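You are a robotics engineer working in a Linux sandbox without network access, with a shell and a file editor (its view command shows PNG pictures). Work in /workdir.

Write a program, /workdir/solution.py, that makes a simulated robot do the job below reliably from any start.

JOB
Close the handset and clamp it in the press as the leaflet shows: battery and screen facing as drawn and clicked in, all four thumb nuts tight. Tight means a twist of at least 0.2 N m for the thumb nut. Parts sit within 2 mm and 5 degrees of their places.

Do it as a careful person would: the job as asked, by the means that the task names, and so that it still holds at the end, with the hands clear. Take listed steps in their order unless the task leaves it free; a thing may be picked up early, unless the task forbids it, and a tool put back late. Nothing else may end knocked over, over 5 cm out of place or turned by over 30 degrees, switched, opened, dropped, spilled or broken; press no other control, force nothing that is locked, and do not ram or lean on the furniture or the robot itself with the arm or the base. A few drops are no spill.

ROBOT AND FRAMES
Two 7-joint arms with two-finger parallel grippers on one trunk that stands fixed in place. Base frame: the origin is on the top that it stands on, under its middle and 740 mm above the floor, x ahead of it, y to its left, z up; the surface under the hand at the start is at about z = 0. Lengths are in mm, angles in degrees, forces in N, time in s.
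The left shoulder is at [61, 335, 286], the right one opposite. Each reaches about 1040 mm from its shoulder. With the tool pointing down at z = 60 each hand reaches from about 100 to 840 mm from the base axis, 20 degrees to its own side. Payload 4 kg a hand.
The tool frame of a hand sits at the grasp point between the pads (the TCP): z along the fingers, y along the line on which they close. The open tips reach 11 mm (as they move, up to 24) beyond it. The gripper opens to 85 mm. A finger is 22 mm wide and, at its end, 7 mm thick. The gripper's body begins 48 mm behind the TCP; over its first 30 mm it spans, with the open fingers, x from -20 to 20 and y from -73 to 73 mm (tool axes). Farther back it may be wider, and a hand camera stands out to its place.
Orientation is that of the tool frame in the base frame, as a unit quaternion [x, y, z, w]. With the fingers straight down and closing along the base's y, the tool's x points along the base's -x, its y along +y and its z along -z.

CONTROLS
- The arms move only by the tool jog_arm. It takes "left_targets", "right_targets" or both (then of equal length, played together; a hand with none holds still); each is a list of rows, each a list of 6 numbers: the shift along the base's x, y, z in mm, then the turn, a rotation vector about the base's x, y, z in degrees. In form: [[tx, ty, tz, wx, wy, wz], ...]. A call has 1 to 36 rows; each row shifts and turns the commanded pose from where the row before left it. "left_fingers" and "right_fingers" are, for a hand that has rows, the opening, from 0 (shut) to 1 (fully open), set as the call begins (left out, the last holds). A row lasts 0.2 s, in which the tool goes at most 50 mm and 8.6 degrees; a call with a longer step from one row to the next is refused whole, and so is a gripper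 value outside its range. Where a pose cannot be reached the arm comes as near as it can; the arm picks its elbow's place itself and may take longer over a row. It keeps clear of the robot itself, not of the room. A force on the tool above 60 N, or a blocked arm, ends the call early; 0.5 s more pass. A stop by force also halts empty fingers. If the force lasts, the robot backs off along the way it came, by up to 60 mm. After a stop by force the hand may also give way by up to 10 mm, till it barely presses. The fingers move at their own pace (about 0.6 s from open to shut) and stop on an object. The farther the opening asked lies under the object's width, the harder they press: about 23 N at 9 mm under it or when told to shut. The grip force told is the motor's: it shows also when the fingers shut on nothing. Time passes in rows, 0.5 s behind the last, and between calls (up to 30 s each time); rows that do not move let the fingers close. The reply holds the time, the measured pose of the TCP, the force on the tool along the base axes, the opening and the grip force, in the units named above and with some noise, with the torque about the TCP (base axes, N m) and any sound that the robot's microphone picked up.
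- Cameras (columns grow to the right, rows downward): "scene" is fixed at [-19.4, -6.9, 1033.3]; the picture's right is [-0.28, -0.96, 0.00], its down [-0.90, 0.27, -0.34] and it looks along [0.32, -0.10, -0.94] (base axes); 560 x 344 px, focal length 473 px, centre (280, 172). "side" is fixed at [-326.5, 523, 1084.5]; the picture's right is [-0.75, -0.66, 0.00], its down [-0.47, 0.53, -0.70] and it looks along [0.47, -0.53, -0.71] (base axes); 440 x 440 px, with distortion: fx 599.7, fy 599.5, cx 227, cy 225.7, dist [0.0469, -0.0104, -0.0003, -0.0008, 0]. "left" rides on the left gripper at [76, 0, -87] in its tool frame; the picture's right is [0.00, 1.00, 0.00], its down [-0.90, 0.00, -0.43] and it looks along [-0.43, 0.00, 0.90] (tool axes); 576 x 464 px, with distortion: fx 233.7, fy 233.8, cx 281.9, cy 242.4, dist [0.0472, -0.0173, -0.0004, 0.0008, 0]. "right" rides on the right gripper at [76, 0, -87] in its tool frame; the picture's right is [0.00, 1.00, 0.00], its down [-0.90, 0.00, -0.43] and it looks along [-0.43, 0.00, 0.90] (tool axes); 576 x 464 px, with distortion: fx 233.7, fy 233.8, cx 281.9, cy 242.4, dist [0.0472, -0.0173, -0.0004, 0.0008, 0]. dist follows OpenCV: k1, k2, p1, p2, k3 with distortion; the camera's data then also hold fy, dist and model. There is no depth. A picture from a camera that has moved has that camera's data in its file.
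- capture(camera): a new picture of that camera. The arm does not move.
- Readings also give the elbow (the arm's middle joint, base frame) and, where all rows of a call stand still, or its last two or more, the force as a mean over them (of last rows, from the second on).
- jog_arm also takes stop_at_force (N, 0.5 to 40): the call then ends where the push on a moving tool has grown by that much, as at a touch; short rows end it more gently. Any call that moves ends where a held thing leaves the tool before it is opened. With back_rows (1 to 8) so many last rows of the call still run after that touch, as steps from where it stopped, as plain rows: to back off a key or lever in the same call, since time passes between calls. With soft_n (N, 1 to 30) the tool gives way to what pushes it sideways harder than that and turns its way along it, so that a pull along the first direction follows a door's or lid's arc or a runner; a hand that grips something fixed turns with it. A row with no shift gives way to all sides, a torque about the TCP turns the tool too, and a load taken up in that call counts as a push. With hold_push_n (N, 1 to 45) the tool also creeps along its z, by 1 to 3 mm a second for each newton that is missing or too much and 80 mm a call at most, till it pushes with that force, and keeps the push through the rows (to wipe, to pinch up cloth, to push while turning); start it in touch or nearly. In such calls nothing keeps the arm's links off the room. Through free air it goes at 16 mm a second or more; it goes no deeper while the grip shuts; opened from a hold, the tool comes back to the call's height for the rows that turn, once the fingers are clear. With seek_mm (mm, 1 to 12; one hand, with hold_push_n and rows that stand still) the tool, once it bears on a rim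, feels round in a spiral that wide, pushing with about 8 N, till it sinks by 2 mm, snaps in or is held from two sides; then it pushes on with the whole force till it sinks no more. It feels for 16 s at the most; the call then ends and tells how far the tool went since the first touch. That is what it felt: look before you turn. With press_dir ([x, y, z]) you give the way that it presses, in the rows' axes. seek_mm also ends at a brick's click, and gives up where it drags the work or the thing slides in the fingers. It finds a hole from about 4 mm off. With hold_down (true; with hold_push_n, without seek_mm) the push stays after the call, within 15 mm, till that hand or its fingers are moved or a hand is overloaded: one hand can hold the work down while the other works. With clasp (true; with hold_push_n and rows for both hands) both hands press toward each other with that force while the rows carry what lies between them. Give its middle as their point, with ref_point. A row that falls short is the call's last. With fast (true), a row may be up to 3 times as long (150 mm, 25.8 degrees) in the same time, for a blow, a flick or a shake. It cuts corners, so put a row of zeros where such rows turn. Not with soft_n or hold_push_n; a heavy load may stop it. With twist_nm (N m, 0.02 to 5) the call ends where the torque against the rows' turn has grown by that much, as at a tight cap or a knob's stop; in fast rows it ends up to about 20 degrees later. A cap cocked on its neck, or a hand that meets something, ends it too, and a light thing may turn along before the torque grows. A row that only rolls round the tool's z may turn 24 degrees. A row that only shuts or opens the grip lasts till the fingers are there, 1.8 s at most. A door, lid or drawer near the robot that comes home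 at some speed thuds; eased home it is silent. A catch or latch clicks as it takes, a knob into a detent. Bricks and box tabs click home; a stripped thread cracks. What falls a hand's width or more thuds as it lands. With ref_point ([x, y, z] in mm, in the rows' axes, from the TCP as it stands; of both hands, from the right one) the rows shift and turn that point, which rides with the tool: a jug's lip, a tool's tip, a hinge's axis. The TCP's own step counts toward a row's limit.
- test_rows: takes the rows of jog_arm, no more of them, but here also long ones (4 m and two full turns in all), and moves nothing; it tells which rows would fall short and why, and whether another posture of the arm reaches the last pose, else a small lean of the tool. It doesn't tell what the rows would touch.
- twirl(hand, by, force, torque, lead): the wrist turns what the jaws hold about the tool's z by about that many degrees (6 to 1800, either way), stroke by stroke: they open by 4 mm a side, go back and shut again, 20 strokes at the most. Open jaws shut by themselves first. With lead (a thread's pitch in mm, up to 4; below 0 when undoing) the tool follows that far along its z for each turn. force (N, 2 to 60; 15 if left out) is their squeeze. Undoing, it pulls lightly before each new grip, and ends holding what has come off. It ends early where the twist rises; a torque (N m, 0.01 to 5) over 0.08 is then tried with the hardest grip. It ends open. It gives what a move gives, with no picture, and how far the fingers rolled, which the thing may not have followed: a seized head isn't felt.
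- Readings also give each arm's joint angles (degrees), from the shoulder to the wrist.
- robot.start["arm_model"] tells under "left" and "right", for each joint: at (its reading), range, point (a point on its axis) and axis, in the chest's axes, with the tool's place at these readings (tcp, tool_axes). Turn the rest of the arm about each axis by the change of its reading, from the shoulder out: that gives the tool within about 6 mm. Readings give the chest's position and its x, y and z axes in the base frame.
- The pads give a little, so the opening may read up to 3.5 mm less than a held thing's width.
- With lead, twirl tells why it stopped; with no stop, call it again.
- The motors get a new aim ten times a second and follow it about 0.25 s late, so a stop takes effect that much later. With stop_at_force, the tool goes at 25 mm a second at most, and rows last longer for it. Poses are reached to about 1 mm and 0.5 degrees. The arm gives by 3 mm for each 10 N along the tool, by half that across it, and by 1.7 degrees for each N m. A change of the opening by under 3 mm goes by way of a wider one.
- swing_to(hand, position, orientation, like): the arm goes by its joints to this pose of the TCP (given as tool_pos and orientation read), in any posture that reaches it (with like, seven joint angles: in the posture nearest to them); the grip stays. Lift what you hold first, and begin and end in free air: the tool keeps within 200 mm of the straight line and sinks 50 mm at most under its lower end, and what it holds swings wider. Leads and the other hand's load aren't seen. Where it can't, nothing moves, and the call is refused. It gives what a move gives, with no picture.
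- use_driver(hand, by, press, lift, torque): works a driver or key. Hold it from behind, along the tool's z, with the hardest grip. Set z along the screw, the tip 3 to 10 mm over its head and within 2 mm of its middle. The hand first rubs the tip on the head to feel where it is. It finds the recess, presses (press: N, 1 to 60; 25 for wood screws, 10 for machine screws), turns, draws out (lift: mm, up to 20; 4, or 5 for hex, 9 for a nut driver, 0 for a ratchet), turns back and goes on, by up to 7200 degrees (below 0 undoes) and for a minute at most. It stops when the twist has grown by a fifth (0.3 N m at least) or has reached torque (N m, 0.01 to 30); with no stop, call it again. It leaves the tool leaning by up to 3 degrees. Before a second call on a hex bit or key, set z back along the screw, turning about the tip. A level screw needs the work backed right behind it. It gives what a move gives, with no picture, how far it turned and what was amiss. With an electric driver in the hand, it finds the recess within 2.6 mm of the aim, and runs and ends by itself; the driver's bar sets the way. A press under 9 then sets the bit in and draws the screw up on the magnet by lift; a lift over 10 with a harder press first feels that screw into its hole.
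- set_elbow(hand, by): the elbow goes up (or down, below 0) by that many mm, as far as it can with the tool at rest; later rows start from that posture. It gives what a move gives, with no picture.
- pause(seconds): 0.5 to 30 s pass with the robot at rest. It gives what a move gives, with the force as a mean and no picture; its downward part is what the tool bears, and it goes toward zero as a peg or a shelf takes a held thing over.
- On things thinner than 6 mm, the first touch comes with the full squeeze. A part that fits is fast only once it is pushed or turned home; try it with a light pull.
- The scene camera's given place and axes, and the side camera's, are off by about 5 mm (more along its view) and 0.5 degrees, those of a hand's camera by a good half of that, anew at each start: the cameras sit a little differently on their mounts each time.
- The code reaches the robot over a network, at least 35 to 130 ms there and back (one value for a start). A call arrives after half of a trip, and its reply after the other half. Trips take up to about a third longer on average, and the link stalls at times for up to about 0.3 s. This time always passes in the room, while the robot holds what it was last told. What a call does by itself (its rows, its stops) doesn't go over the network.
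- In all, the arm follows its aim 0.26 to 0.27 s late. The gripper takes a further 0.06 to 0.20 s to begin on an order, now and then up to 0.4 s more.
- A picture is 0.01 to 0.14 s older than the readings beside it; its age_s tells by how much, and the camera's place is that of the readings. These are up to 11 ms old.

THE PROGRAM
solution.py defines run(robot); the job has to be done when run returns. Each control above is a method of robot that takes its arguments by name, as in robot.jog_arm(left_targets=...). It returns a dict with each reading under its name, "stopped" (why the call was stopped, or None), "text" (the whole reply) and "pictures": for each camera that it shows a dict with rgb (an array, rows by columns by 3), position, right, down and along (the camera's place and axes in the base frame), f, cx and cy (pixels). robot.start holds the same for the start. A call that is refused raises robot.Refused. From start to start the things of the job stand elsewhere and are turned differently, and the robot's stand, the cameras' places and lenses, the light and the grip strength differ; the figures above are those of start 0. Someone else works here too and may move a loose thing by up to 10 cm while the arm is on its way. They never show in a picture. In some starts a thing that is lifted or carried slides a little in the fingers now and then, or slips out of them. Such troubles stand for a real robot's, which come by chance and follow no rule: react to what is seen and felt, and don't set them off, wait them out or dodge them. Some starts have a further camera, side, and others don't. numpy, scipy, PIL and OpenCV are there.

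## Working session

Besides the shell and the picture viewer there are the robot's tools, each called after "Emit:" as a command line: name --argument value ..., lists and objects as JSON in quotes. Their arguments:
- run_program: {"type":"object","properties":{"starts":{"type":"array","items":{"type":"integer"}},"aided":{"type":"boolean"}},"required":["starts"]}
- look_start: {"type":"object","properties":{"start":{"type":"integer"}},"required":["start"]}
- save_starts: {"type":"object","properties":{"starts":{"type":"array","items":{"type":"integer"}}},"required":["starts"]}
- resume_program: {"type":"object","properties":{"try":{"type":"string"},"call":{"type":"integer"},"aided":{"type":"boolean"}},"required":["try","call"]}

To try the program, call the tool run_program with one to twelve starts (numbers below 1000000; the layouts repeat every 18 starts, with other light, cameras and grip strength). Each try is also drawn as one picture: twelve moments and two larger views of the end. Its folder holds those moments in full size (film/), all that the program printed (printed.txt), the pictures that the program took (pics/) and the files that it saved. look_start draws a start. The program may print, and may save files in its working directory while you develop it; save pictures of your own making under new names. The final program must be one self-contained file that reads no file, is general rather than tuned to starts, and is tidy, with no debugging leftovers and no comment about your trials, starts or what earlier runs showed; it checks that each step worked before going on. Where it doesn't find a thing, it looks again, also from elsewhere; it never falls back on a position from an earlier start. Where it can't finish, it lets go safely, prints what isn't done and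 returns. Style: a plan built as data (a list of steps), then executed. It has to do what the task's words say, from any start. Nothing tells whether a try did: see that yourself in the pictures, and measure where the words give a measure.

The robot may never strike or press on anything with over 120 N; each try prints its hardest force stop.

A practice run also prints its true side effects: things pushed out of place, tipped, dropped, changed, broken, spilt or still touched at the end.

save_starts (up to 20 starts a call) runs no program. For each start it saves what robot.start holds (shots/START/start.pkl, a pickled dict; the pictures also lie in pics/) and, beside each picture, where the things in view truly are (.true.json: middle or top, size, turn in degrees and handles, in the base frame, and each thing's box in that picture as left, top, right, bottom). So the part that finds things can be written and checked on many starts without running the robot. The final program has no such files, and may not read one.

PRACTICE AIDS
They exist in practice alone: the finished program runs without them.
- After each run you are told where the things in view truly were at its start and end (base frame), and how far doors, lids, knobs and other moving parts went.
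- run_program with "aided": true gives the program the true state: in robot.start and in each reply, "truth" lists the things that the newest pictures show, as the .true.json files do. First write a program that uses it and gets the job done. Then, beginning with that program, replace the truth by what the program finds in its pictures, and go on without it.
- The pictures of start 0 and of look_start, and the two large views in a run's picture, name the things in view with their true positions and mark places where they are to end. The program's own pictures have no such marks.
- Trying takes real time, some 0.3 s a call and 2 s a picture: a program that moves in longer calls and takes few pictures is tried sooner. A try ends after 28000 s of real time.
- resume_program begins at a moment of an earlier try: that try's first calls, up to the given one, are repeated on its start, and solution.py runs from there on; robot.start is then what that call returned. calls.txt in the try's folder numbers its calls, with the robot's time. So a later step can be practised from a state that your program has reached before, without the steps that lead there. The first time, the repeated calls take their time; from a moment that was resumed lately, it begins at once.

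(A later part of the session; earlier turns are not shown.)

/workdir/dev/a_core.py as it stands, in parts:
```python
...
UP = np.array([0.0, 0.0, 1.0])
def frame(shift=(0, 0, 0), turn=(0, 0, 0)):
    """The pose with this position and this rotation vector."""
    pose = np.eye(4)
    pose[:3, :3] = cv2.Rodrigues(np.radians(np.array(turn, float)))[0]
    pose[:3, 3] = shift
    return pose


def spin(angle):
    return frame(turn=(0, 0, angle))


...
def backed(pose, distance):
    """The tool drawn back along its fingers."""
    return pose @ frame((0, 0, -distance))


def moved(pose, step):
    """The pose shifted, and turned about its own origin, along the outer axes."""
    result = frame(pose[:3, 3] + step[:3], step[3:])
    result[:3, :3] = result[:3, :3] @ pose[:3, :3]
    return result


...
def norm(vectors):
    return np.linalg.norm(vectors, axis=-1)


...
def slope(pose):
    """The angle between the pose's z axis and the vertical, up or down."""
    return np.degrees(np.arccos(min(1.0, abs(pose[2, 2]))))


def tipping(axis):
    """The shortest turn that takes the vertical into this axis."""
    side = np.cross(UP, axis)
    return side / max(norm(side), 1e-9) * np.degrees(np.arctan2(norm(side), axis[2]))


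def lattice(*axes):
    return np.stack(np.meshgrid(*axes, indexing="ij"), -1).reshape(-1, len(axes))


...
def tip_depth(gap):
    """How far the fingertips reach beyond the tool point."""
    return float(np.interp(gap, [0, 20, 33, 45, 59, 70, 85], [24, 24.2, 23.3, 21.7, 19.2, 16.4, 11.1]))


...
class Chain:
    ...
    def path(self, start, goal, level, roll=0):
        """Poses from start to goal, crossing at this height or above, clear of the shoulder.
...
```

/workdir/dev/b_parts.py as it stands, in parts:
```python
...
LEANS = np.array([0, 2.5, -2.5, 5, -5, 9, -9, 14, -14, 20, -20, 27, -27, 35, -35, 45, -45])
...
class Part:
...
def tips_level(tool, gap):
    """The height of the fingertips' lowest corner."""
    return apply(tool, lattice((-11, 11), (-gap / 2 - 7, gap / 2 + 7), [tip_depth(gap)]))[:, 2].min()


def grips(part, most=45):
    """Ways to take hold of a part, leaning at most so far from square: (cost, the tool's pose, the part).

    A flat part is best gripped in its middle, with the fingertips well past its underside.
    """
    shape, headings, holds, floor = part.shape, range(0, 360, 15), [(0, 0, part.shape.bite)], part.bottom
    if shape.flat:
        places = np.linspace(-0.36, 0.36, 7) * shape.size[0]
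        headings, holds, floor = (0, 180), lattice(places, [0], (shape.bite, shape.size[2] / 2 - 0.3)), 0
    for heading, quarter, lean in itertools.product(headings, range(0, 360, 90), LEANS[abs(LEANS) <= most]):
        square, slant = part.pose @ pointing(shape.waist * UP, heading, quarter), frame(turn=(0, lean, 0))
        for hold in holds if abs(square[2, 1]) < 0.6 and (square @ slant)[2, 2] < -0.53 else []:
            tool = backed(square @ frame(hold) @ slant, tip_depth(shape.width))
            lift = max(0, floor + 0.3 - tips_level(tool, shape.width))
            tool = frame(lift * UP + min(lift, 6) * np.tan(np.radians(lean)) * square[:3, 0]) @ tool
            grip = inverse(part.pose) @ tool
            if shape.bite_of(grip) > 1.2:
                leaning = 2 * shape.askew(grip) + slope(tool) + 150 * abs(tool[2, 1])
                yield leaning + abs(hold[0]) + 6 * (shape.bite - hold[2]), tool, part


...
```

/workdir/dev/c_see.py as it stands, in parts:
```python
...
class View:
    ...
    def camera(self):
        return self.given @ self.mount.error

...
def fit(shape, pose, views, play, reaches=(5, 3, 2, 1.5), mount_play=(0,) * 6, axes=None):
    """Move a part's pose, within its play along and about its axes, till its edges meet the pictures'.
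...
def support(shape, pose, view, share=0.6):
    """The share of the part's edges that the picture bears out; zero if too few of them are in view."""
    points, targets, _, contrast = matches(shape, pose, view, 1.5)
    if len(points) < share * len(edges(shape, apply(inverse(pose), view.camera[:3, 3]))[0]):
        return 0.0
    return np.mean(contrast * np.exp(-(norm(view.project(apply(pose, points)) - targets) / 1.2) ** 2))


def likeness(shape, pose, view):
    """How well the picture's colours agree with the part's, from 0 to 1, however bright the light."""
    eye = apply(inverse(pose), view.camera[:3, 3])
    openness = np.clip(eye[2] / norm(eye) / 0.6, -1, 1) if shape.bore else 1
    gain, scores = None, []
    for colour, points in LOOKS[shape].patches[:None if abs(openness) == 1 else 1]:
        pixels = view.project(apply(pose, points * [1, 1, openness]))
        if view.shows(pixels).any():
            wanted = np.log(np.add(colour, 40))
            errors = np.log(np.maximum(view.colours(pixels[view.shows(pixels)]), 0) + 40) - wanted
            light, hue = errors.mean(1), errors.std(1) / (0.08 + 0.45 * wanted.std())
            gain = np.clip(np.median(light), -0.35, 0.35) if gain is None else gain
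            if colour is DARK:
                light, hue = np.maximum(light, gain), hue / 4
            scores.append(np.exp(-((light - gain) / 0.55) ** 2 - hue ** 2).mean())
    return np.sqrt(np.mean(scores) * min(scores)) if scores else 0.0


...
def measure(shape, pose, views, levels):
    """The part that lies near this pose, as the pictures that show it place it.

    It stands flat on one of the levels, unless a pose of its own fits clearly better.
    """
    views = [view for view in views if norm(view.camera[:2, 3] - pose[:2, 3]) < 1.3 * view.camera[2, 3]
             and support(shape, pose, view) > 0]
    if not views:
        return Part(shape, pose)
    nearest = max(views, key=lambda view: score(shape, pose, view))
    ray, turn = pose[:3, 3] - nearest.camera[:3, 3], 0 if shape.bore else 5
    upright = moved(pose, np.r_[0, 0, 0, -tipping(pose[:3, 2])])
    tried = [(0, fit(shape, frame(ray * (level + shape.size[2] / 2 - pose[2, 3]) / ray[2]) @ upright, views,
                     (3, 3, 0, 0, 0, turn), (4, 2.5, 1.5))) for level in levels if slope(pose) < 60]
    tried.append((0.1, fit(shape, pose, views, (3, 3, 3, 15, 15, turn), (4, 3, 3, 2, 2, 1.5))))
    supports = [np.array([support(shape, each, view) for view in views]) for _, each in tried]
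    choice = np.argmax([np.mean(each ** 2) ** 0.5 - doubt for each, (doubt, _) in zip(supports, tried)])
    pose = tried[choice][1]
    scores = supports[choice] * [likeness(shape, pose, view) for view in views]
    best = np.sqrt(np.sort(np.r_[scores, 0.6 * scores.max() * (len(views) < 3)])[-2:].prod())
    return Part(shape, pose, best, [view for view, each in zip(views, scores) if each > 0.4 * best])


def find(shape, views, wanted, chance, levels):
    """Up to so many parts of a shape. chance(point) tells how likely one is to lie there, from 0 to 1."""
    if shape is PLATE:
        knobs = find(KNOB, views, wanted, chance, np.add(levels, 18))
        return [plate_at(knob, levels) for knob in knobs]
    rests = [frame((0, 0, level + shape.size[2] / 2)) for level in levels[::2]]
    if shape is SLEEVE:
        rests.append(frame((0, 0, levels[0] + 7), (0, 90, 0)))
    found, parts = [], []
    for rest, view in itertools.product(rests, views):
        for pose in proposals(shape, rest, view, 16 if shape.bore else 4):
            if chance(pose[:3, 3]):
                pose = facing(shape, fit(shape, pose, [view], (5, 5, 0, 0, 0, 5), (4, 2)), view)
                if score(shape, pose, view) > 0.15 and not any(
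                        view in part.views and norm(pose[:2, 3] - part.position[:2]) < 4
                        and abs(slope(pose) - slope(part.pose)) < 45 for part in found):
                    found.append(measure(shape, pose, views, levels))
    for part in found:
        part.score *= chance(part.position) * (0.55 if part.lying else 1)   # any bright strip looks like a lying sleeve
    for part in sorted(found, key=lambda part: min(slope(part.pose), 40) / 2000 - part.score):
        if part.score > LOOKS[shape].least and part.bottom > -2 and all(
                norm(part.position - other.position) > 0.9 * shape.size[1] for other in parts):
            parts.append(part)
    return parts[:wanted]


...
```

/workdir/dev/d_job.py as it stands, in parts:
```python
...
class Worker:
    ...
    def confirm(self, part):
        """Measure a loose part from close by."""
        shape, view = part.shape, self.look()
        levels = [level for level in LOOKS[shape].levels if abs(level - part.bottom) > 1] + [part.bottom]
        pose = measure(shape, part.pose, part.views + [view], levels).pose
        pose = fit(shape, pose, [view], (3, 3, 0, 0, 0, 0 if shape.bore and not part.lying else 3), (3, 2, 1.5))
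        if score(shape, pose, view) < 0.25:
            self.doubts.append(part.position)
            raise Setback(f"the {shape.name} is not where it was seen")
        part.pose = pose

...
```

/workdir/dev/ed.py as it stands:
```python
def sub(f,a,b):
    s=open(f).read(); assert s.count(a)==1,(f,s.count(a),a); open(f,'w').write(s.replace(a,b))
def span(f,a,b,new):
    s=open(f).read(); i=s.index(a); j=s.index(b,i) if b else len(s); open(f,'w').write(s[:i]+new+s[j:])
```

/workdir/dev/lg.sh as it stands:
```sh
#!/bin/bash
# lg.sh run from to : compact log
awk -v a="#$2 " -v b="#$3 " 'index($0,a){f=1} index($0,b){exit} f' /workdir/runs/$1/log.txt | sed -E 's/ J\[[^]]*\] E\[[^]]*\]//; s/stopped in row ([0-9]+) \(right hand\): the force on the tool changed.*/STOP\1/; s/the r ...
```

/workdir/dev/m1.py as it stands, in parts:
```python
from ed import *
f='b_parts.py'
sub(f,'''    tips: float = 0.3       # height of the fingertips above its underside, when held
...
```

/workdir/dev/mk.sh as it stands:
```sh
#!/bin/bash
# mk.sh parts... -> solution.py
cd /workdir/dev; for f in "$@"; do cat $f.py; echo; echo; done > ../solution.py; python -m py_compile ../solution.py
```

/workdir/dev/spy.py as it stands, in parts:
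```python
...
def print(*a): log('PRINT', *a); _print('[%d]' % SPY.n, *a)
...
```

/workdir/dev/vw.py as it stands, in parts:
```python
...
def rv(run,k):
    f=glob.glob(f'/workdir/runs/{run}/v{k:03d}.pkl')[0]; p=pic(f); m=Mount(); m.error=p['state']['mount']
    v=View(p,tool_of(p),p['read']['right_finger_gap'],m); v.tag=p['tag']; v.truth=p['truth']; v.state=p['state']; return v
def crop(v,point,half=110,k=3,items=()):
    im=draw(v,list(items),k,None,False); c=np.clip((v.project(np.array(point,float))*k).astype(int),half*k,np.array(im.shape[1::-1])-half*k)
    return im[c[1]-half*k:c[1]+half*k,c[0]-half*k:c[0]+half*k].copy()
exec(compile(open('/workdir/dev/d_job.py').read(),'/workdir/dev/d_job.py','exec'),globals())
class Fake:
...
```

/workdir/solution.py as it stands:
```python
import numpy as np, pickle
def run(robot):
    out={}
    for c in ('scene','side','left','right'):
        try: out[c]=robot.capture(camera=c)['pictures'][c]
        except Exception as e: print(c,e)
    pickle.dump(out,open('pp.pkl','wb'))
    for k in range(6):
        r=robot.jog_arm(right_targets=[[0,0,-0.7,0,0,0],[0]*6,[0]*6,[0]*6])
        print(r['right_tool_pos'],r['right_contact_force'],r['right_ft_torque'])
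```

```bash
cd /workdir/dev; cat > m2.py <<'E'
from ed import *
sub('b_parts.py','''        for hold in holds if abs(square[2, 1]) < 0.6 and (square @ slant)[2, 2] < -0.53 else []:
            tool = backed(square @ frame(hold) @ slant, tip_depth(shape.width))
            lift = max(0, floor + 0.3 - tips_level(tool, shape.width))
            tool = frame(lift * UP + min(lift, 6) * np.tan(np.radians(lean)) * square[:3, 0]) @ tool
''','''        for hold in holds if abs(square[2, 1]) < roll and (square @ slant)[2, 2] < -0.53 else []:
            tool = backed(square @ frame(hold) @ slant, tip_depth(shape.width))
            lift = max(0, floor + 0.3 - tips_level(tool, shape.opening))
            tool = frame((*min(lift, 6) * tool[:2, 2] / -tool[2, 2], lift)) @ tool      # the tips' low corner leads
''')
sub('b_parts.py','''    if shape.flat:
        places''','''    roll = 0.14 if part.lying else 0.6      # how far from level the fingers may close
    if shape.flat:
        places''')
E
PYTHONPATH=. python m2.py; python - <<'E'
import sys; sys.path.insert(0,'/workdir/dev')
from vw import *
print([round(tip_depth(g),1) for g in (14,32,25.5,43.5,33,45,59,71)])
E
```

```text
[24.1, 23.4, 23.8, 21.9, 23.3, 21.7, 19.2, 16.0]
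```

```bash
cd /workdir/dev; sed -i 's/floor + 0.3 - tips_level(tool, shape.opening)/floor + 0.3 - tips_level(tool, shape.width)/' b_parts.py; python mkres.py 023_start0 state293 - 10
```

```text
(no output)
```

Emit:
resume_program --try "023_start0" --call 293 --aided true

```text
start 0: the program ran to its end; ended at 804 s after 257 calls; force stops 0; side effects: none; picture: runs/033_start0/film.png
truly, at the start (base frame, mm): press base middle [345.0, -105.0, 25.0], turned -90.0 degrees; blue silicone pad middle [278.0, 20.0, 16.0], turned -87.0 degrees; red silicone pad middle [420.0, 118.0, 17.0], turned -87.0 degrees; open handset middle [425.0, 28.0, 17.0], turned -87.0 degrees; press plate middle [403.0, -300.0, 22.0], turned -99.0 degrees; stop sleeve middle [262.0, -195.0, 15.0], turned -117.0 degrees; stop sleeve middle [194.0, -283.0, 7.0], turned 82.0 degrees; stop sleeve middle [286.0, -304.0, 15.0], turned 47.0 degrees; stop sleeve middle [447.0, -417.0, 10.0], turned -161.0 degrees; long battery middle [342.0, 188.0, 16.0], turned -87.0 degrees; new screen middle [273.0, 110.0, 16.0], turned -87.0 degrees; thumb nut middle [225.0, -401.0, 13.0], turned 144.0 degrees; thumb nut middle [106.0, -137.0, 8.0], turned -44.0 degrees; thumb nut middle [169.0, -84.0, 8.0], turned 9.0 degrees; thumb nut middle [147.0, -311.0, 8.0], turned 63.0 degrees; leaflet middle [614.0, -105.0, 133.0], turned -90.0 degrees
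truly, at the end (base frame, mm): press base middle [345.0, -105.0, 25.0], turned -90.0 degrees; blue silicone pad middle [345.0, -105.0, 18.0], turned -90.0 degrees; red silicone pad middle [345.0, -105.0, 32.0], turned -90.0 degrees; open handset middle [345.0, -105.0, 23.0], turned -90.0 degrees; press plate middle [404.0, -300.0, 22.0], turned -99.0 degrees; stop sleeve middle [294.0, -153.0, 26.0], turned -53.0 degrees; stop sleeve middle [284.0, -303.0, 11.0], turned 59.0 degrees; stop sleeve middle [293.0, -57.0, 26.0], turned 139.0 degrees; stop sleeve middle [397.0, -57.0, 26.0], turned -65.0 degrees; new screen middle [345.0, -105.0, 28.0], turned -90.0 degrees; thumb nut middle [226.0, -402.0, 13.0], turned 144.0 degrees; thumb nut middle [106.0, -137.0, 8.0], turned -44.0 degrees; thumb nut middle [169.0, -84.0, 8.0], turned 9.0 degrees; thumb nut middle [147.0, -311.0, 8.0], turned 63.0 degrees; grey cloth tray middle [350.0, -640.0, 15.0], turned -90.0 degrees; yellow polishing cloth middle [137.0, -654.0, 14.0], its own corners [[160.0, -639.0, 1.0], [153.0, -743.0, 1.0], [219.0, -709.0, 30.0], [139.0, -511.0, 1.0]], 29% lying open
[11] put sleeve 4 on its stud: the fingers met something on their way down
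[72] put sleeve 4 on its stud: the fingers met something on their way down
[149] put sleeve 4 on its stud: the sleeve is not where it was seen
[252] put sleeve 4 on its stud: no sleeve is to be seen within reach
```

```bash
cd /workdir/dev; ./lg.sh 033_start0 7 14 180; ./lg.sh 033_start0 67 74 180;  ./lg.sh 033_start0 122 151 180; grep "^@  .*sleeve" ../runs/033_start0/log.txt
```

```text
  #7 j6 fing=32 t434/9 [234.1, -290.0, 64.6] h-7.9 tilt37.8 gap32.1 F[ 1  0 -1] 
  #9 capture v002 confirm sleeve
@ confirm sleeve at [ 193.3 -282.8    6.7] slope 86.5 err [-0.7  0.2 -0.3] yaw 0.0 ttilt 90
  #10 j1 t436/12 [221.4, -285.8, 44.8] h-7.3 tilt38.6 gap32.1 F[0 0 0] 
  #11 j6 stop=6 t438/14 [210.9, -284.4, 29.9] h-7.3 tilt38.5 gap32.1 F[0 0 1] STOP6
SETBACK in pick the fingers met something on their way down
SETBACK in bring the fingers met something on their way down
PRINT put sleeve 4 on its stud: the fingers met something on their way down
  #13 j1 fing=42 t440/16 [210.9, -284.5, 29.8] h-7.0 tilt38.6 gap41.9 F[0 0 0] 
  #67 capture v015 pick sleeve
  #68 j6 fing=32 t515/79 [232.6, -288.1, 66.1] h-7.3 tilt35.7 gap32.8 F[ 0 -1  0] 
  #70 capture v016 confirm sleeve
@ confirm sleeve at [ 193.1 -282.7    6.5] slope 88.6 err [-0.9  0.3 -0.5] yaw 0.0 ttilt 90
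  #71 j1 t517/81 [220.7, -286.8, 44.4] h-7.9 tilt36.6 gap32.5 F[ 1  0 -1] 
  #72 j5 stop=6 t519/83 [207.1, -284.7, 30.2] h-7.7 tilt36.4 gap32.8 F[0 1 1] STOP5
SETBACK in pick the fingers met something on their way down
SETBACK in bring the fingers met something on their way down
PRINT put sleeve 4 on its stud: the fingers met something on their way down
  #122 capture v029 pick sleeve
  #123 j6 fing=32 t592/143 [234.0, -286.5, 64.1] h-7.0 tilt36.7 gap32.4 F[0 0 0] 
  #125 capture v030 confirm sleeve
@ confirm sleeve at [ 193.  -282.7    6.6] slope 87.1 err [-1.   0.3 -0.4] yaw 0.0 ttilt 90
  #126 j1 t594/145 [219.6, -287.1, 45.1] h-7.5 tilt38.2 gap32.4 F[0 0 0] 
  #127 j5 stop=6 t596/146 [204.9, -284.1, 26.2] h-7.5 tilt38.2 gap32.7 F[0 0 2] 
  #128 j1 t597/147 [204.6, -283.9, 25.7] h-7.4 tilt37.9 gap32.4 F[-2  0  6] 
  #129 j1 t597/148 [204.6, -283.9, 25.7] h-7.4 tilt38.0 gap32.4 F[-2 -1  6] 
  #130 j1 t598/149 [204.5, -284.0, 25.6] h-7.2 tilt37.8 gap32.8 F[-2  1  6] 
  #131 j1 t599/151 [204.5, -283.8, 25.5] h-7.5 tilt37.9 gap32.3 F[-5  0  9] 
  #132 j1 t600/152 [204.5, -284.2, 25.5] h-7.4 tilt38.1 gap33.2 F[-5  2  9] 
  #133 j1 t601/153 [204.4, -284.2, 25.6] h-7.6 tilt38.0 gap33.2 F[-5  2  8] 
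  #134 j1 fing=8 t602/155 [206.4, -284.6, 25.8] h-7.5 tilt37.8 gap13.0 F[-2  1  9] 
  #135 j2 t604/157 [208.2, -285.4, 71.5] h-7.9 tilt37.4 gap13.0 F[0 0 0] 
  #136 j4 t606/159 [295.1, -309.5, 78.3] h-29.9 tilt34.9 gap13.0 F[ 0  1 -1] 
  #137 j1 t606/160 [293.9, -309.0, 45.7] h-30.4 tilt35.1 gap13.0 F[ 0  0 -1] 
  #138 j7 stop=4 t608/162 [294.0, -308.2, 31.7] h-30.4 tilt34.9 gap13.0 F[0 1 0] STOP7
@ lower short 0.1
  #139 j1 fing=22 t609/163 [294.0, -308.2, 31.6] h-30.4 tilt34.9 gap21.6 F[0 0 0] 
  #140 j2 t610/163 [293.8, -308.4, 81.0] h-30.5 tilt34.7 gap21.6 F[0 1 0] 
@ set_aside 
  #141 j14 fing=85 t614/166 [275.6, -347.5, 110.3] h75.5 tilt0.1 gap85.4 F[ 0 -1  0] 
  #143 capture v031 pick sleeve
  #144 j17 fing=85 t620/170 [263.3, -264.9, 108.8] h-60.2 tilt0.2 gap85.4 F[1 0 0] 
  #146 capture v032 pick sleeve
  #147 j10 fing=32 t624/173 [324.8, -326.7, 64.8] h-29.9 tilt45.1 gap32.1 F[ 0 -1  0] 
  #149 capture v033 confirm sleeve
SETBACK in confirm the sleeve is not where it was seen
SETBACK in pick the sleeve is not where it was seen
SETBACK in bring the sleeve is not where it was seen
PRINT put sleeve 4 on its stud: the sleeve is not where it was seen
@    sleeve [ 193.1 -282.7    8. ] slope 89 score 0.45 n6 cpu 7.1
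@    sleeve [ 193.  -283.     7.9] slope 88 score 0.47 n6 cpu 6.8
@    sleeve [282.1 -75.4  25.5] slope 0 score 0.34 n11 cpu 114.6
```

```bash
cd /workdir/dev; python - <<'E'
import sys; sys.path.insert(0,'/workdir/dev')
from vw import *
ims=[]
for k,pt in ((16,(194,-283,7)),(30,(194,-283,7)),(31,(285,-303,10)),(32,(285,-303,10)),(33,(285,-303,10)),(35,(285,-303,10))):
    v=rv('033_start0',k); ims.append(crop(v,pt,50,4)); print([ (t['centre'],t.get('tilt'),t['yaw'],t['foot_top_z']) for t in v.truth if t['name']=='stop sleeve' and t['centre'][1]<-200])
cv2.imwrite('a.png',np.vstack([np.hstack(ims[:3]),np.hstack(ims[3:])]))
E
```

```text
[([194.0, -283.0, 7.0], 90, 82.0, [-3.0, 16.0])]
[([194.0, -283.0, 7.0], 90, 82.0, [-3.0, 16.0])]
[([284.0, -303.0, 11.0], 90, 59.0, [2.0, 21.0])]
[([284.0, -303.0, 11.0], 90, 59.0, [2.0, 21.0])]
[([284.0, -303.0, 11.0], 90, 59.0, [2.0, 21.0])]
[([284.0, -303.0, 11.0], 90, 59.0, [2.0, 21.0])]
```

View /workdir/dev/a.png

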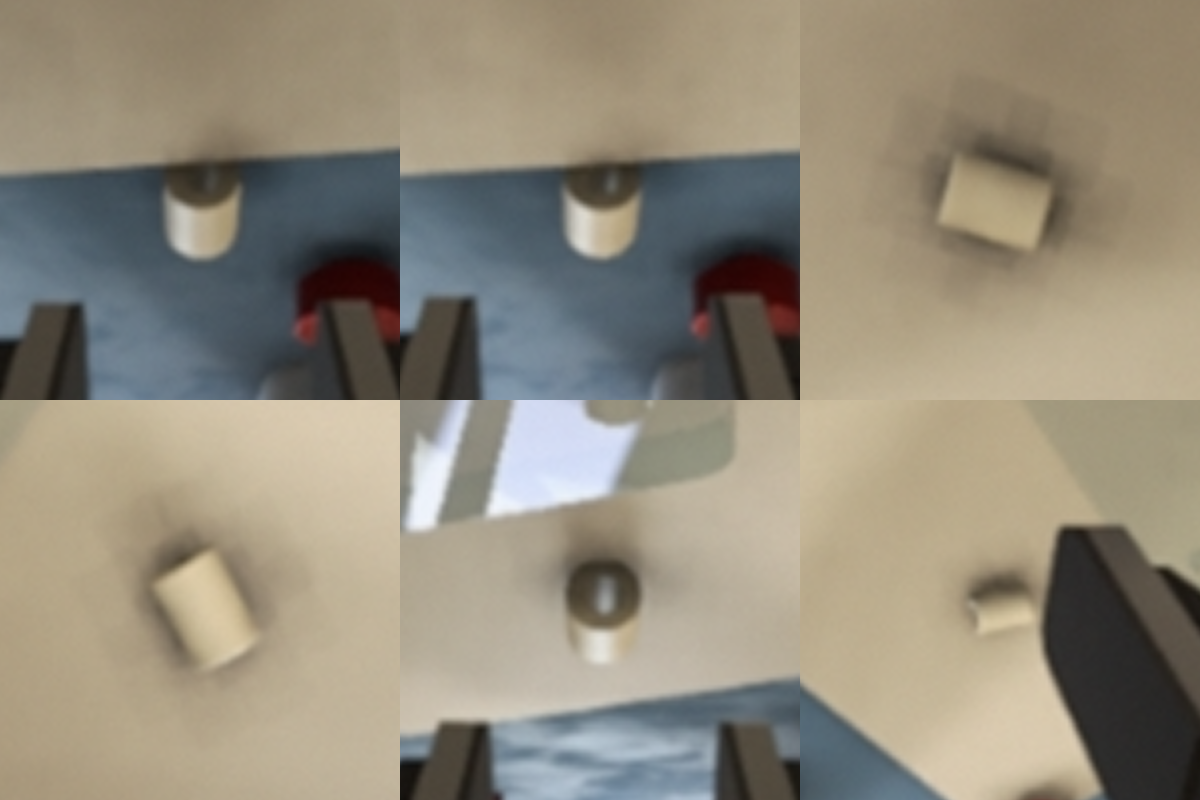

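```bash
cd /workdir/dev; cat > m3.py <<'E'
from ed import *
sub('c_see.py','''    gain, scores = None, []
''','''    if shape.bore and slope(pose) > 60:     # its ends lie in the shade: go by its upper side
        pose, openness = frame(pose[:3, 3] + 0.35 * shape.size[0] * UP), 0
    gain, scores = None, []
''')
span('c_see.py','''    ray, turn = pose[:3, 3] - nearest''','''    supports = ''','''    ray, turn, tried = pose[:3, 3] - nearest.camera[:3, 3], 5 * bool(slope(pose) > 60 or not shape.bore), []
    rest = Part(shape, levelled(pose))
    for level in levels:
        start = frame(ray * (level - rest.bottom) / ray[2]) @ rest.pose
        tried.append((0, fit(shape, start, views, (3, 3, 0, 0, 0, turn), (4, 2.5, 1.5), axes=frame(start[:3, 3]))))
    tried.append((0.1, fit(shape, pose, views, (3, 3, 3, 15, 15, 0 if shape.bore else 5), (4, 3, 3, 2, 2, 1.5))))
''')
sub('c_see.py','It stands flat on one','It rests level on one')
sub('a_core.py','''def lattice(''','''def levelled(pose):
    """The pose turned about its origin, by as little as it takes to make its z axis upright or level."""
    axis = pose[:3, 2]
    wanted = np.sign(axis[2]) * UP if slope(pose) < 60 else axis * [1, 1, 0]
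    return moved(pose, np.r_[0, 0, 0, turn_to(axis, wanted)])


def lattice(''')
span('a_core.py','def tipping(axis)','def levelled','''def turn_to(first, second):
    """The shortest turn that takes the first direction into the second."""
    side = np.cross(first, second)
    return side / max(norm(side), 1e-9) * np.degrees(np.arctan2(norm(side), first @ second))


def tipping(axis):
    return turn_to(UP, axis)


''')
sub('d_job.py','''        pose = fit(shape, pose, [view], (3, 3, 0, 0, 0, 0 if shape.bore and not part.lying else 3), (3, 2, 1.5))
''','''        play = (3, 3, 0, 0, 0, 0 if shape.bore and not part.lying else 3)
        pose = fit(shape, pose, [view], play, (3, 2, 1.5), axes=frame(pose[:3, 3]))
''')
sub('c_see.py','''fit(shape, pose, [view], (5, 5, 0, 0, 0, 5), (4, 2)), view)''','''fit(shape, pose, [view], (5, 5, 0, 0, 0, 5), (4, 2), axes=frame(pose[:3, 3])), view)''')
E
PYTHONPATH=. python m3.py; cat ds.py p11.py; cat > p14.py <<'E'
import sys; sys.path.insert(0,'/workdir/dev')
from vw import *
import time
def test(run,ks,true):
    V=[rv(run,k) for k in ks]
    for k,v in zip(ks,V):
        if support(SLEEVE,true,v)>0:
            p=fit(SLEEVE,true,[v],(2,2,0,0,0,5),(3,2,1.5),axes=frame(true[:3,3])); print(k,'d%.0f'%norm(v.camera[:3,3]-true[:3,3]),'s%.2f l%.2f'%(support(SLEEVE,p,v),likeness(SLEEVE,p,v)),end=' | ')
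    print(); m=measure(SLEEVE,true,V,(0,5)); print(m.position,slope(m.pose),m.score,len(m.views))
test('033_start0',range(31,60),frame((284,-303,12))@spin(149)@frame(turn=(0,90,0)))
test('033_start0',range(0,31),frame((194,-283,7))@spin(172)@frame(turn=(0,90,0)))
E
python p14.py
```

```text
import sys,pickle,glob,time,os; sys.path.insert(0,'/workdir/dev'); sys.path.insert(0,'/workdir')
import numpy as np, cv2
np.set_printoptions(precision=2, suppress=True, linewidth=220)
cv2.setNumThreads(1)
G={}
for f in ['a_core','b_parts','c_see','truth']:
    if os.path.exists(f'/workdir/dev/{f}.py'): exec(compile(open(f'/workdir/dev/{f}.py').read(),f'/workdir/dev/{f}.py','exec'),globals())
from data import pic
from mont import mont
RUNS={int(r.split('start')[1]):r for r in glob.glob('/workdir/runs/01[23]_start*')}
def tool_of(p):
    T=frame(p['read']['right_tool_pos']); T[:3,:3]=Rotation.from_quat(p['read']['right_orientation']).as_matrix(); return T
def files(s): return sorted(glob.glob(RUNS[s]+'/v*.pkl'))
def truths(s): return true_parts(pickle.load(open(RUNS[s]+'/things.pkl','rb')))
def view(f,mount):
    p=pic(f); v=View(p,tool_of(p),p['read']['right_finger_gap'],mount); v.tag=p['tag']; v.truth=p['truth']; return v
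def views(s,cal=True):
    m=Mount()
    if cal: m.error=pickle.load(open('/workdir/dev/cals.pkl','rb'))[s]
    return [view(f,m) for f in files(s)]
def draw(v,items,k=3,half=None,mask=True):
    im=cv2.resize(np.uint8(v.image[:,:,::-1]),None,fx=k,fy=k,interpolation=cv2.INTER_CUBIC)
    if mask:
        for c in cv2.findContours(v.free,cv2.RETR_LIST,cv2.CHAIN_APPROX_SIMPLE)[0]: cv2.polylines(im,[c*k+k//2],True,(255,0,255),1)
    for sh,pose in items:
        pts=edges(sh,apply(inverse(pose),v.camera[:3,3]))[0]
        for u in (v.project(apply(pose,pts))+.5)*k-.5: cv2.circle(im,tuple(np.int32(u*8)),9,(0,255,0),-1,cv2.LINE_AA,3)
    if half:
        c=np.clip((v.project(items[0][1][:3,3])*k).astype(int),half,np.array(im.shape[1::-1])-half); im=im[c[1]-half:c[1]+half,c[0]-half:c[0]+half].copy()
    return im
from ds import *
from multiprocessing import Pool
def one(s):
    V=views(s); P=truths(s); out=[]; found=[]; t=time.time()
    st=pickle.load(open(RUNS[s]+'/start.pkl','rb')); fixed=TRUNK+[column(Chain(st,'right').shoulder,94,340)]
    for sh in (BASE,BLUE_PAD,HANDSET,BATTERY,SCREEN,RED_PAD,PLATE,NUT,SLEEVE):
        solids=fixed+[x for p in found for x in p.solids()]
        def vacant(pt): return pt[0]>-25 and all(x.distance(np.r_[pt[:2],x.pose[2,3]])>3 for x in solids if x.pose[2,3]<60 or x is fixed[-1]) and (not found or pt[0]<found[0].position[0]+175 and pt[1]<found[0].position[1]+(200 if sh.bore else 400))
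        F=find(sh,V[:9] if sh is not BASE else V[:5],sh.count+1,lambda p:float(vacant(p)),LOOKS[sh].levels)
        if len(F)>sh.count: print(s,'EXTRA',sh.name,F[-1].position,round(F[-1].score,2),round(slope(F[-1].pose)),len(F[-1].views))
        F=F[:sh.count]; found+=F; T=[p for p in P if p.shape is sh]
        for f in F:
            p=min(T,key=lambda p:norm(p.position-f.position)); e=step_to(p.pose,f.pose)
            hv=[v for v in V[9:] if v.tag.endswith(sh.name) and norm(apply(inverse(v.tool),f.position)[:2])<14]
            h=measure(sh,f.pose,f.views+hv[:1],LOOKS[sh].levels); h.pose=fit(sh,h.pose,hv[:1],(3,3,0,0,0,0 if sh.bore else 3),(3,2,1.5)) if hv else h.pose; eh=step_to(p.pose,h.pose)
            out.append((s,sh.name,e,eh,f.score,len(f.views),p.tilt,slope(f.pose),slope(h.pose),score(sh,h.pose,hv[0]) if hv else -1,f.position))
        if len(F)<len(T): print(s,'MISSING',sh.name,[p.position for p in T if all(norm(p.position-f.position)>10 for f in F)])
    return out,time.time()-t
if __name__=='__main__':
    R=Pool(2).map(one,range(18)); print('time',np.mean([r[1] for r in R])); R=[x for r in R for x in r[0]]
    for n in dict.fromkeys(r[1] for r in R):
        A=[r for r in R if r[1]==n]; good=[r for r in A if norm(r[2][:3])<4 and r[6]<3 and r[7]<1]
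        for r in A:
            if not any(r is g for g in good) or (n in('open handset','battery','screen') and abs(r[2][5])>3): print('    ODD',r[0],r[1],r[10],r[2][:3],'score %.2f n%d tilt %d/%.0f/%.0f hover %.2f'%r[4:10])
        E=np.array([r[2] for r in good]); H=np.array([r[3] for r in good]); E[:,5]=(E[:,5]+90)%180-90; H[:,5]=(H[:,5]+90)%180-90; k=[0,1,2,5]
        print(n,len(good),'survey',E[:,k].mean(0),E[:,k].std(0),'hover',H[:,k].mean(0),H[:,k].std(0),'minscore',np.sort([r[4] for r in good])[:3],np.sort([r[9] for r in good if r[9]>=0])[:4])
31 d191 s0.94 l0.96 | 32 d190 s0.68 l0.98 | 33 d177 s0.55 l0.89 | 34 d198 s0.68 l0.94 | 35 d358 s0.62 l0.97 | 36 d340 s0.74 l0.97 | 37 d325 s0.68 l0.98 | 38 d416 s0.62 l0.98 | 41 d526 s0.64 l0.98 | 42 d364 s0.55 l0.98 | 43 d378 s0.57 l0.97 | 44 d415 s0.64 l0.98 | 45 d252 s0.92 l0.97 | 46 d332 s0.71 l0.98 | 47 d393 s0.59 l0.98 | 51 d306 s0.52 l0.98 | 52 d295 s0.55 l0.97 | 53 d364 s0.65 l0.98 | 54 d252 s0.90 l0.98 | 55 d333 s0.65 l0.98 | 58 d462 s0.57 l0.97 | 59 d295 s0.58 l0.97 | 
[ 283.88 -302.61   12.  ] 90.0 0.8780227125378752 18
0 d261 s0.94 l0.88 | 1 d263 s0.68 l0.88 | 2 d177 s0.60 l0.83 | 3 d164 s0.67 l0.87 | 4 d381 s0.82 l0.88 | 5 d356 s0.81 l0.92 | 6 d324 s0.94 l0.95 | 7 d399 s0.91 l0.88 | 8 d511 s0.83 l0.89 | 10 d552 s0.72 l0.86 | 11 d414 s0.74 l0.90 | 12 d434 s0.72 l0.87 | 13 d439 s0.84 l0.86 | 14 d264 s0.93 l0.89 | 15 d263 s0.69 l0.86 | 16 d177 s0.65 l0.85 | 17 d163 s0.68 l0.88 | 18 d380 s0.85 l0.88 | 19 d355 s0.80 l0.91 | 20 d324 s0.94 l0.95 | 21 d398 s0.91 l0.89 | 22 d509 s0.81 l0.87 | 24 d554 s0.70 l0.88 | 25 d413 s0.69 l0.89 | 26 d436 s0.73 l0.87 | 27 d438 s0.83 l0.87 | 28 d263 s0.95 l0.89 | 29 d263 s0.66 l0.87 | 30 d177 s0.60 l0.84 | 
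[ 192.97 -283.07    7.  ] 90.0 0.8827493301666645 23
```

```bash
cd /workdir/dev; sed -i "s/print(s,'EXTRA',sh.name/F[-1].score>0.3 and print(s,'EXTRA',sh.name/" p11.py; timeout 570 python p11.py 2>&1 | cut -c1-200
```

```text
8 EXTRA sleeve [ 306.17 -392.27    7.  ] 0.3 90 2
12 EXTRA sleeve [437.29  33.41   7.  ] 0.33 90 6
14 EXTRA sleeve [207.14  -7.67   7.  ] 0.32 90 4
10 EXTRA sleeve [ 314.92 -393.98    7.  ] 0.31 90 2
time 19.895175404018826
press base 18 survey [0.26 0.17 0.   0.02] [0.36 0.35 0.   0.08] hover [0.25 0.17 0.   0.02] [0.36 0.35 0.   0.07] minscore [0.66 0.67 0.76] []
blue pad 18 survey [-0.12  0.33 -0.   -0.05] [0.38 0.53 0.   0.25] hover [-0.15 -0.02  0.   -0.04] [0.46 0.51 0.   0.24] minscore [0.88 0.91 0.91] [0.87 0.87 0.89 0.89]
open handset 18 survey [ 0.02 -0.01  0.   -0.01] [0.36 0.42 0.   0.3 ] hover [-0.13  0.14  0.   -0.02] [0.44 0.45 0.   0.24] minscore [0.59 0.61 0.63] [0.74 0.83 0.83 0.83]
    ODD 2 battery [353.37 181.11  14.13] [ 0.37  1.11 -1.87] score 0.74 n2 tilt 0/3/0 hover 0.70
    ODD 5 battery [291.91 239.43   7.  ] [-3.09  3.43 -9.  ] score 0.65 n1 tilt 0/0/0 hover 0.72
    ODD 8 battery [335.31 256.12   7.  ] [-0.69  4.12 -9.  ] score 0.64 n1 tilt 0/0/0 hover 0.74
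    ODD 10 battery [352.11 233.71   7.  ] [-0.89  3.71 -9.  ] score 0.62 n1 tilt 0/0/0 hover 0.70
    ODD 12 battery [313.64 246.57   7.  ] [-1.36  3.57 -9.  ] score 0.64 n1 tilt 0/0/0 hover 0.69
    ODD 13 battery [300.25 232.95   7.  ] [-2.75  2.95 -9.  ] score 0.61 n1 tilt 0/0/0 hover 0.70
battery 12 survey [0.55 0.29 0.   0.11] [0.55 0.66 0.   0.34] hover [ 0.23 -0.05  0.    0.04] [0.36 0.56 0.   0.29] minscore [0.65 0.69 0.72] [0.62 0.66 0.68 0.69]
screen 18 survey [-0.04  0.23 -0.   -0.09] [0.46 0.5  0.   0.23] hover [-0.06 -0.05  0.   -0.03] [0.54 0.48 0.   0.25] minscore [0.77 0.77 0.79] [0.81 0.82 0.83 0.84]
    ODD 2 red pad [427.02 105.19  15.73] [ 0.02  0.19 -0.77] score 0.97 n2 tilt 0/2/0 hover 0.87
red pad 17 survey [ 0.11  0.24  0.   -0.05] [0.55 0.43 0.   0.24] hover [-0.28  0.08  0.   -0.02] [0.54 0.4  0.   0.25] minscore [0.75 0.75 0.75] [0.85 0.88 0.89 0.9 ]
clear plate 18 survey [0.3  0.15 0.13 0.  ] [0.38 0.49 0.37 0.24] hover [0.32 0.21 0.06 0.02] [0.68 0.27 0.26 0.24] minscore [0.48 0.56 0.63] [0.63 0.69 0.71 0.71]
    ODD 1 thumb nut [ 364.76 -466.01    7.5 ] [ 0.76 -1.01 -0.5 ] score 0.47 n3 tilt 4/0/0 hover 0.54
    ODD 3 thumb nut [ 264.9  -413.45    9.99] [-0.1   0.55 -0.01] score 0.81 n5 tilt 37/34/36 hover 0.89
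    ODD 11 thumb nut [ 202.36 -411.62   10.25] [0.36 0.38 0.25] score 0.64 n5 tilt 26/22/25 hover 0.90
    ODD 12 thumb nut [  79.82 -247.34   12.5 ] [2.82 2.66 5.  ] score 0.39 n2 tilt 0/0/0 hover 0.15
    ODD 17 thumb nut [ 196.26 -187.92    9.14] [-0.74  0.08 -0.86] score 0.73 n8 tilt 24/23/22 hover 0.79
thumb nut 67 survey [-0.12 -0.08  0.    0.  ] [0.62 0.49 0.   0.  ] hover [-0.03  0.03  0.    0.  ] [0.49 0.48 0.   0.  ] minscore [0.31 0.31 0.35] [0.01 0.49 0.54 0.57]
    ODD 0 sleeve [ 192.73 -283.18    7.  ] [-1.27 -0.18  0.  ] score 0.38 n5 tilt 90/90/90 hover 0.42
    ODD 1 sleeve [350.94 -54.83   7.  ] [221.94 107.17  -2.5 ] score 0.29 n4 tilt 0/90/90 hover -1.00
    ODD 7 sleeve [ 391.95 -685.87    9.5 ] [-0.05 -2.87 -5.  ] score 0.55 n1 tilt 0/0/0 hover 0.74
    ODD 9 sleeve [ 431.9  -138.56   15.83] [-0.1  -0.56  1.33] score 0.87 n3 tilt 0/1/1 hover 0.79
    ODD 12 sleeve [ 298.11 -367.73    7.  ] [0.11 0.27 0.  ] score 0.34 n5 tilt 90/90/90 hover 0.04
sleeve 67 survey [-0.38 -0.12  0.    0.  ] [0.66 0.5  0.   0.  ] hover [-0.39 -0.05  0.02  0.  ] [0.52 0.55 0.15 0.  ] minscore [0.37 0.44 0.51] [0.02 0.59 0.62 0.63]
```

```bash
cd /workdir/dev; cat > m4.py <<'E'
from ed import *
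sub('b_parts.py','''    roll = 0.14 if part.lying else 0.6      # how far from level the fingers may close
''','''    leans, roll = ((0, 45, -45), 0.14) if part.lying else (LEANS[abs(LEANS) <= most], 0.6)
''')
sub('b_parts.py','range(0, 360, 90), LEANS[abs(LEANS) <= most]):','range(0, 360, 90), leans):')
E
PYTHONPATH=. python m4.py;  python mkres.py 023_start0 state293 - 10
```

```text
(no output)
```

Emit:
resume_program --try "023_start0" --call 293 --aided true

```text
start 0: the program ran to its end; ended at 979 s after 329 calls; force stops 0; side effects: none; picture: runs/034_start0/film.png
truly, at the start (base frame, mm): press base middle [345.0, -105.0, 25.0], turned -90.0 degrees; blue silicone pad middle [278.0, 20.0, 16.0], turned -87.0 degrees; red silicone pad middle [420.0, 118.0, 17.0], turned -87.0 degrees; open handset middle [425.0, 28.0, 17.0], turned -87.0 degrees; press plate middle [403.0, -300.0, 22.0], turned -99.0 degrees; stop sleeve middle [262.0, -195.0, 15.0], turned -117.0 degrees; stop sleeve middle [194.0, -283.0, 7.0], turned 82.0 degrees; stop sleeve middle [286.0, -304.0, 15.0], turned 47.0 degrees; stop sleeve middle [447.0, -417.0, 10.0], turned -161.0 degrees; long battery middle [342.0, 188.0, 16.0], turned -87.0 degrees; new screen middle [273.0, 110.0, 16.0], turned -87.0 degrees; thumb nut middle [225.0, -401.0, 13.0], turned 144.0 degrees; thumb nut middle [106.0, -137.0, 8.0], turned -44.0 degrees; thumb nut middle [169.0, -84.0, 8.0], turned 9.0 degrees; thumb nut middle [147.0, -311.0, 8.0], turned 63.0 degrees; leaflet middle [614.0, -105.0, 133.0], turned -90.0 degrees
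truly, at the end (base frame, mm): press base middle [345.0, -105.0, 25.0], turned -90.0 degrees; blue silicone pad middle [345.0, -105.0, 18.0], turned -90.0 degrees; red silicone pad middle [345.0, -105.0, 32.0], turned -90.0 degrees; open handset middle [345.0, -105.0, 23.0], turned -90.0 degrees; press plate middle [403.0, -300.0, 22.0], turned -99.0 degrees; stop sleeve middle [294.0, -153.0, 26.0], turned -53.0 degrees; stop sleeve middle [194.0, -283.0, 7.0], turned 82.0 degrees; stop sleeve middle [293.0, -57.0, 26.0], turned 139.0 degrees; stop sleeve middle [397.0, -57.0, 26.0], turned -65.0 degrees; new screen middle [345.0, -105.0, 28.0], turned -90.0 degrees; thumb nut middle [225.0, -401.0, 13.0], turned 144.0 degrees; thumb nut middle [106.0, -137.0, 8.0], turned -44.0 degrees; thumb nut middle [169.0, -84.0, 8.0], turned 9.0 degrees; thumb nut middle [147.0, -311.0, 8.0], turned 63.0 degrees; grey cloth tray middle [350.0, -640.0, 15.0], turned -90.0 degrees; yellow polishing cloth middle [137.0, -654.0, 14.0], its own corners [[160.0, -639.0, 1.0], [153.0, -743.0, 1.0], [219.0, -709.0, 30.0], [139.0, -511.0, 1.0]], 29% lying open
[0] put sleeve 4 on its stud: no sleeve is to be seen within reach
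[104] put sleeve 4 on its stud: the sleeve is not where it was seen
[209] put sleeve 4 on its stud: no sleeve is to be seen within reach
[320] put sleeve 4 on its stud: the fingers met something on their way down
```

```bash
cd /workdir/dev; ./lg.sh 034_start0 5 70 150 | grep -v capture; python mkres.py 023_start12 state312 - 10
```

```text
@ check_press 
@ recover 
  #6 j4 fing=24 t433/10 [395.1, -154.1, 102.9] h75.0 tilt0.1 gap23.6 F[0 0 0] 
  #7 j1 t434/10 [398.0, -153.1, 78.9] h75.2 tilt0.2 gap23.6 F[0 0 0] 
  #8 j5 stop=6 t435/12 [397.1, -151.7, 53.4] h75.2 tilt0.4 gap23.6 F[0 0 0] 
  #9 j1 t436/13 [397.1, -152.4, 54.6] h74.7 tilt0.4 gap23.6 F[ 0  0 -1] 
  #10 j1 fing=9 t437/14 [397.0, -152.4, 54.6] h74.7 tilt0.4 gap8.2 F[ 0 -1  1] 
  #11 j1 fing=22 t438/14 [397.0, -152.4, 54.5] h74.7 tilt0.4 gap22.3 F[1 0 0] 
  #12 j2 t440/16 [397.5, -151.9, 102.4] h75.2 tilt0.0 gap22.3 F[1 0 0] 
  #13 j19 fing=85 t444/20 [175.1, -404.8, 231.5] h-30.1 tilt0.1 gap85.2 F[0 0 0] 
  #16 j14 fing=85 t449/26 [173.5, -257.3, 230.8] h30.0 tilt0.3 gap85.2 F[ 1 -1  0] 
  #19 j6 fing=85 t452/31 [176.5, -105.1, 229.1] h60.3 tilt0.3 gap85.2 F[0 0 0] 
  #20 set_e by=300 t453/32 [176.5, -105.0, 229.1] h60.3 tilt0.3 gap85.2 F[0 0 0] 
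  #23 j5 fing=85 t456/35 [226.0, 46.1, 229.8] h60.3 tilt0.7 gap85.2 F[0 1 0] 
  #24 set_e by=300 t457/36 [225.9, 45.5, 230.0] h60.3 tilt0.5 gap85.2 F[0 0 0] 
  #27 j5 fing=85 t461/40 [324.4, 182.9, 231.7] h59.7 tilt0.3 gap85.2 F[-1  0 -1] 
  #30 j4 fing=85 t465/44 [383.7, 49.4, 229.9] h45.3 tilt0.4 gap85.2 F[-1 -1  1] 
  #33 j8 fing=85 t468/47 [386.1, -254.4, 229.7] h14.6 tilt0.3 gap85.2 F[ 0  0 -1] 
  #36 j4 fing=85 t471/50 [382.5, -405.1, 231.2] h-15.1 tilt0.2 gap85.2 F[0 0 1] 
  #39 j8 fing=85 t475/55 [344.3, -106.7, 229.1] h44.9 tilt0.2 gap85.2 F[0 0 0] 
  #42 j9 fing=85 t486/71 [219.9, -378.1, 169.3] h30.3 tilt0.4 gap85.2 F[0 0 0] 
  #45 j10 fing=85 t490/75 [161.3, -207.8, 170.0] h105.0 tilt0.3 gap85.2 F[1 1 0] 
  #48 j3 fing=85 t493/78 [174.7, -104.0, 169.3] h120.2 tilt0.2 gap85.2 F[0 0 0] 
  #49 set_e by=300 t494/79 [174.7, -103.9, 169.4] h120.2 tilt0.3 gap85.2 F[0 0 0] 
  #52 j5 fing=85 t497/82 [226.0, 44.5, 169.6] h120.0 tilt0.4 gap85.2 F[0 1 0] 
  #55 j5 fing=85 t500/85 [323.0, 182.8, 170.9] h120.0 tilt0.4 gap85.2 F[1 1 0] 
  #58 j4 fing=85 t503/90 [384.2, 48.1, 169.4] h105.0 tilt0.3 gap85.2 F[1 0 0] 
  #61 j8 fing=85 t507/93 [384.8, -256.6, 167.8] h59.7 tilt0.1 gap85.2 F[0 1 0] 
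  #64 j4 fing=85 t509/95 [383.5, -406.1, 169.2] h45.0 tilt0.6 gap85.2 F[0 0 0] 
  #67 j24 fing=85 t525/117 [164.6, -450.6, 172.8] h-105.0 tilt0.3 gap85.2 F[-2  0  0] 
```

Emit:
resume_program --try "023_start12" --call 312 --aided true

```text
start 12: the program ran to its end; ended at 620 s after 112 calls; force stops 0; side effects: none; picture: runs/035_start12/film.png
truly, at the start (base frame, mm): press base middle [345.0, -55.0, 25.0], turned -90.0 degrees; blue silicone pad middle [231.0, 83.0, 16.0], turned -94.0 degrees; red silicone pad middle [384.0, 163.0, 17.0], turned -94.0 degrees; open handset middle [378.0, 73.0, 17.0], turned -94.0 degrees; press plate middle [419.0, -302.0, 22.0], turned -180.0 degrees; stop sleeve middle [298.0, -368.0, 7.0], turned 178.0 degrees; stop sleeve middle [225.0, -279.0, 15.0], turned 107.0 degrees; stop sleeve middle [476.0, -56.0, 10.0], turned 130.0 degrees; stop sleeve middle [311.0, -191.0, 15.0], turned 104.0 degrees; long battery middle [315.0, 243.0, 16.0], turned -94.0 degrees; new screen middle [237.0, 173.0, 16.0], turned -94.0 degrees; thumb nut middle [134.0, -98.0, 8.0], turned 89.0 degrees; thumb nut middle [271.0, -314.0, 13.0], turned 57.0 degrees; thumb nut middle [240.0, -175.0, 13.0], turned 7.0 degrees; thumb nut middle [77.0, -250.0, 8.0], turned 20.0 degrees; leaflet middle [614.0, -55.0, 133.0], turned -90.0 degrees
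truly, at the end (base frame, mm): press base middle [345.0, -55.0, 25.0], turned -90.0 degrees; blue silicone pad middle [345.0, -55.0, 18.0], turned -90.0 degrees; red silicone pad middle [345.0, -55.0, 32.0], turned -90.0 degrees; open handset middle [345.0, -55.0, 23.0], turned -90.0 degrees; press plate middle [419.0, -302.0, 22.0], turned -180.0 degrees; stop sleeve middle [397.0, -103.0, 26.0], turned -127.0 degrees; stop sleeve middle [293.0, -7.0, 26.0], turned -177.0 degrees; stop sleeve middle [292.0, -103.0, 26.0], turned -155.0 degrees; stop sleeve middle [397.0, -8.0, 26.0], turned -8.0 degrees; long battery middle [341.0, -63.0, 24.0], turned -90.0 degrees; new screen middle [345.0, -55.0, 28.0], turned -90.0 degrees; thumb nut middle [134.0, -98.0, 8.0], turned 89.0 degrees; thumb nut middle [271.0, -314.0, 13.0], turned 57.0 degrees; thumb nut middle [240.0, -175.0, 13.0], turned 7.0 degrees; thumb nut middle [77.0, -250.0, 8.0], turned 20.0 degrees; grey cloth tray middle [350.0, -590.0, 15.0], turned -90.0 degrees
[11] put sleeve 4 on its stud: the fingers met something on their way down
```

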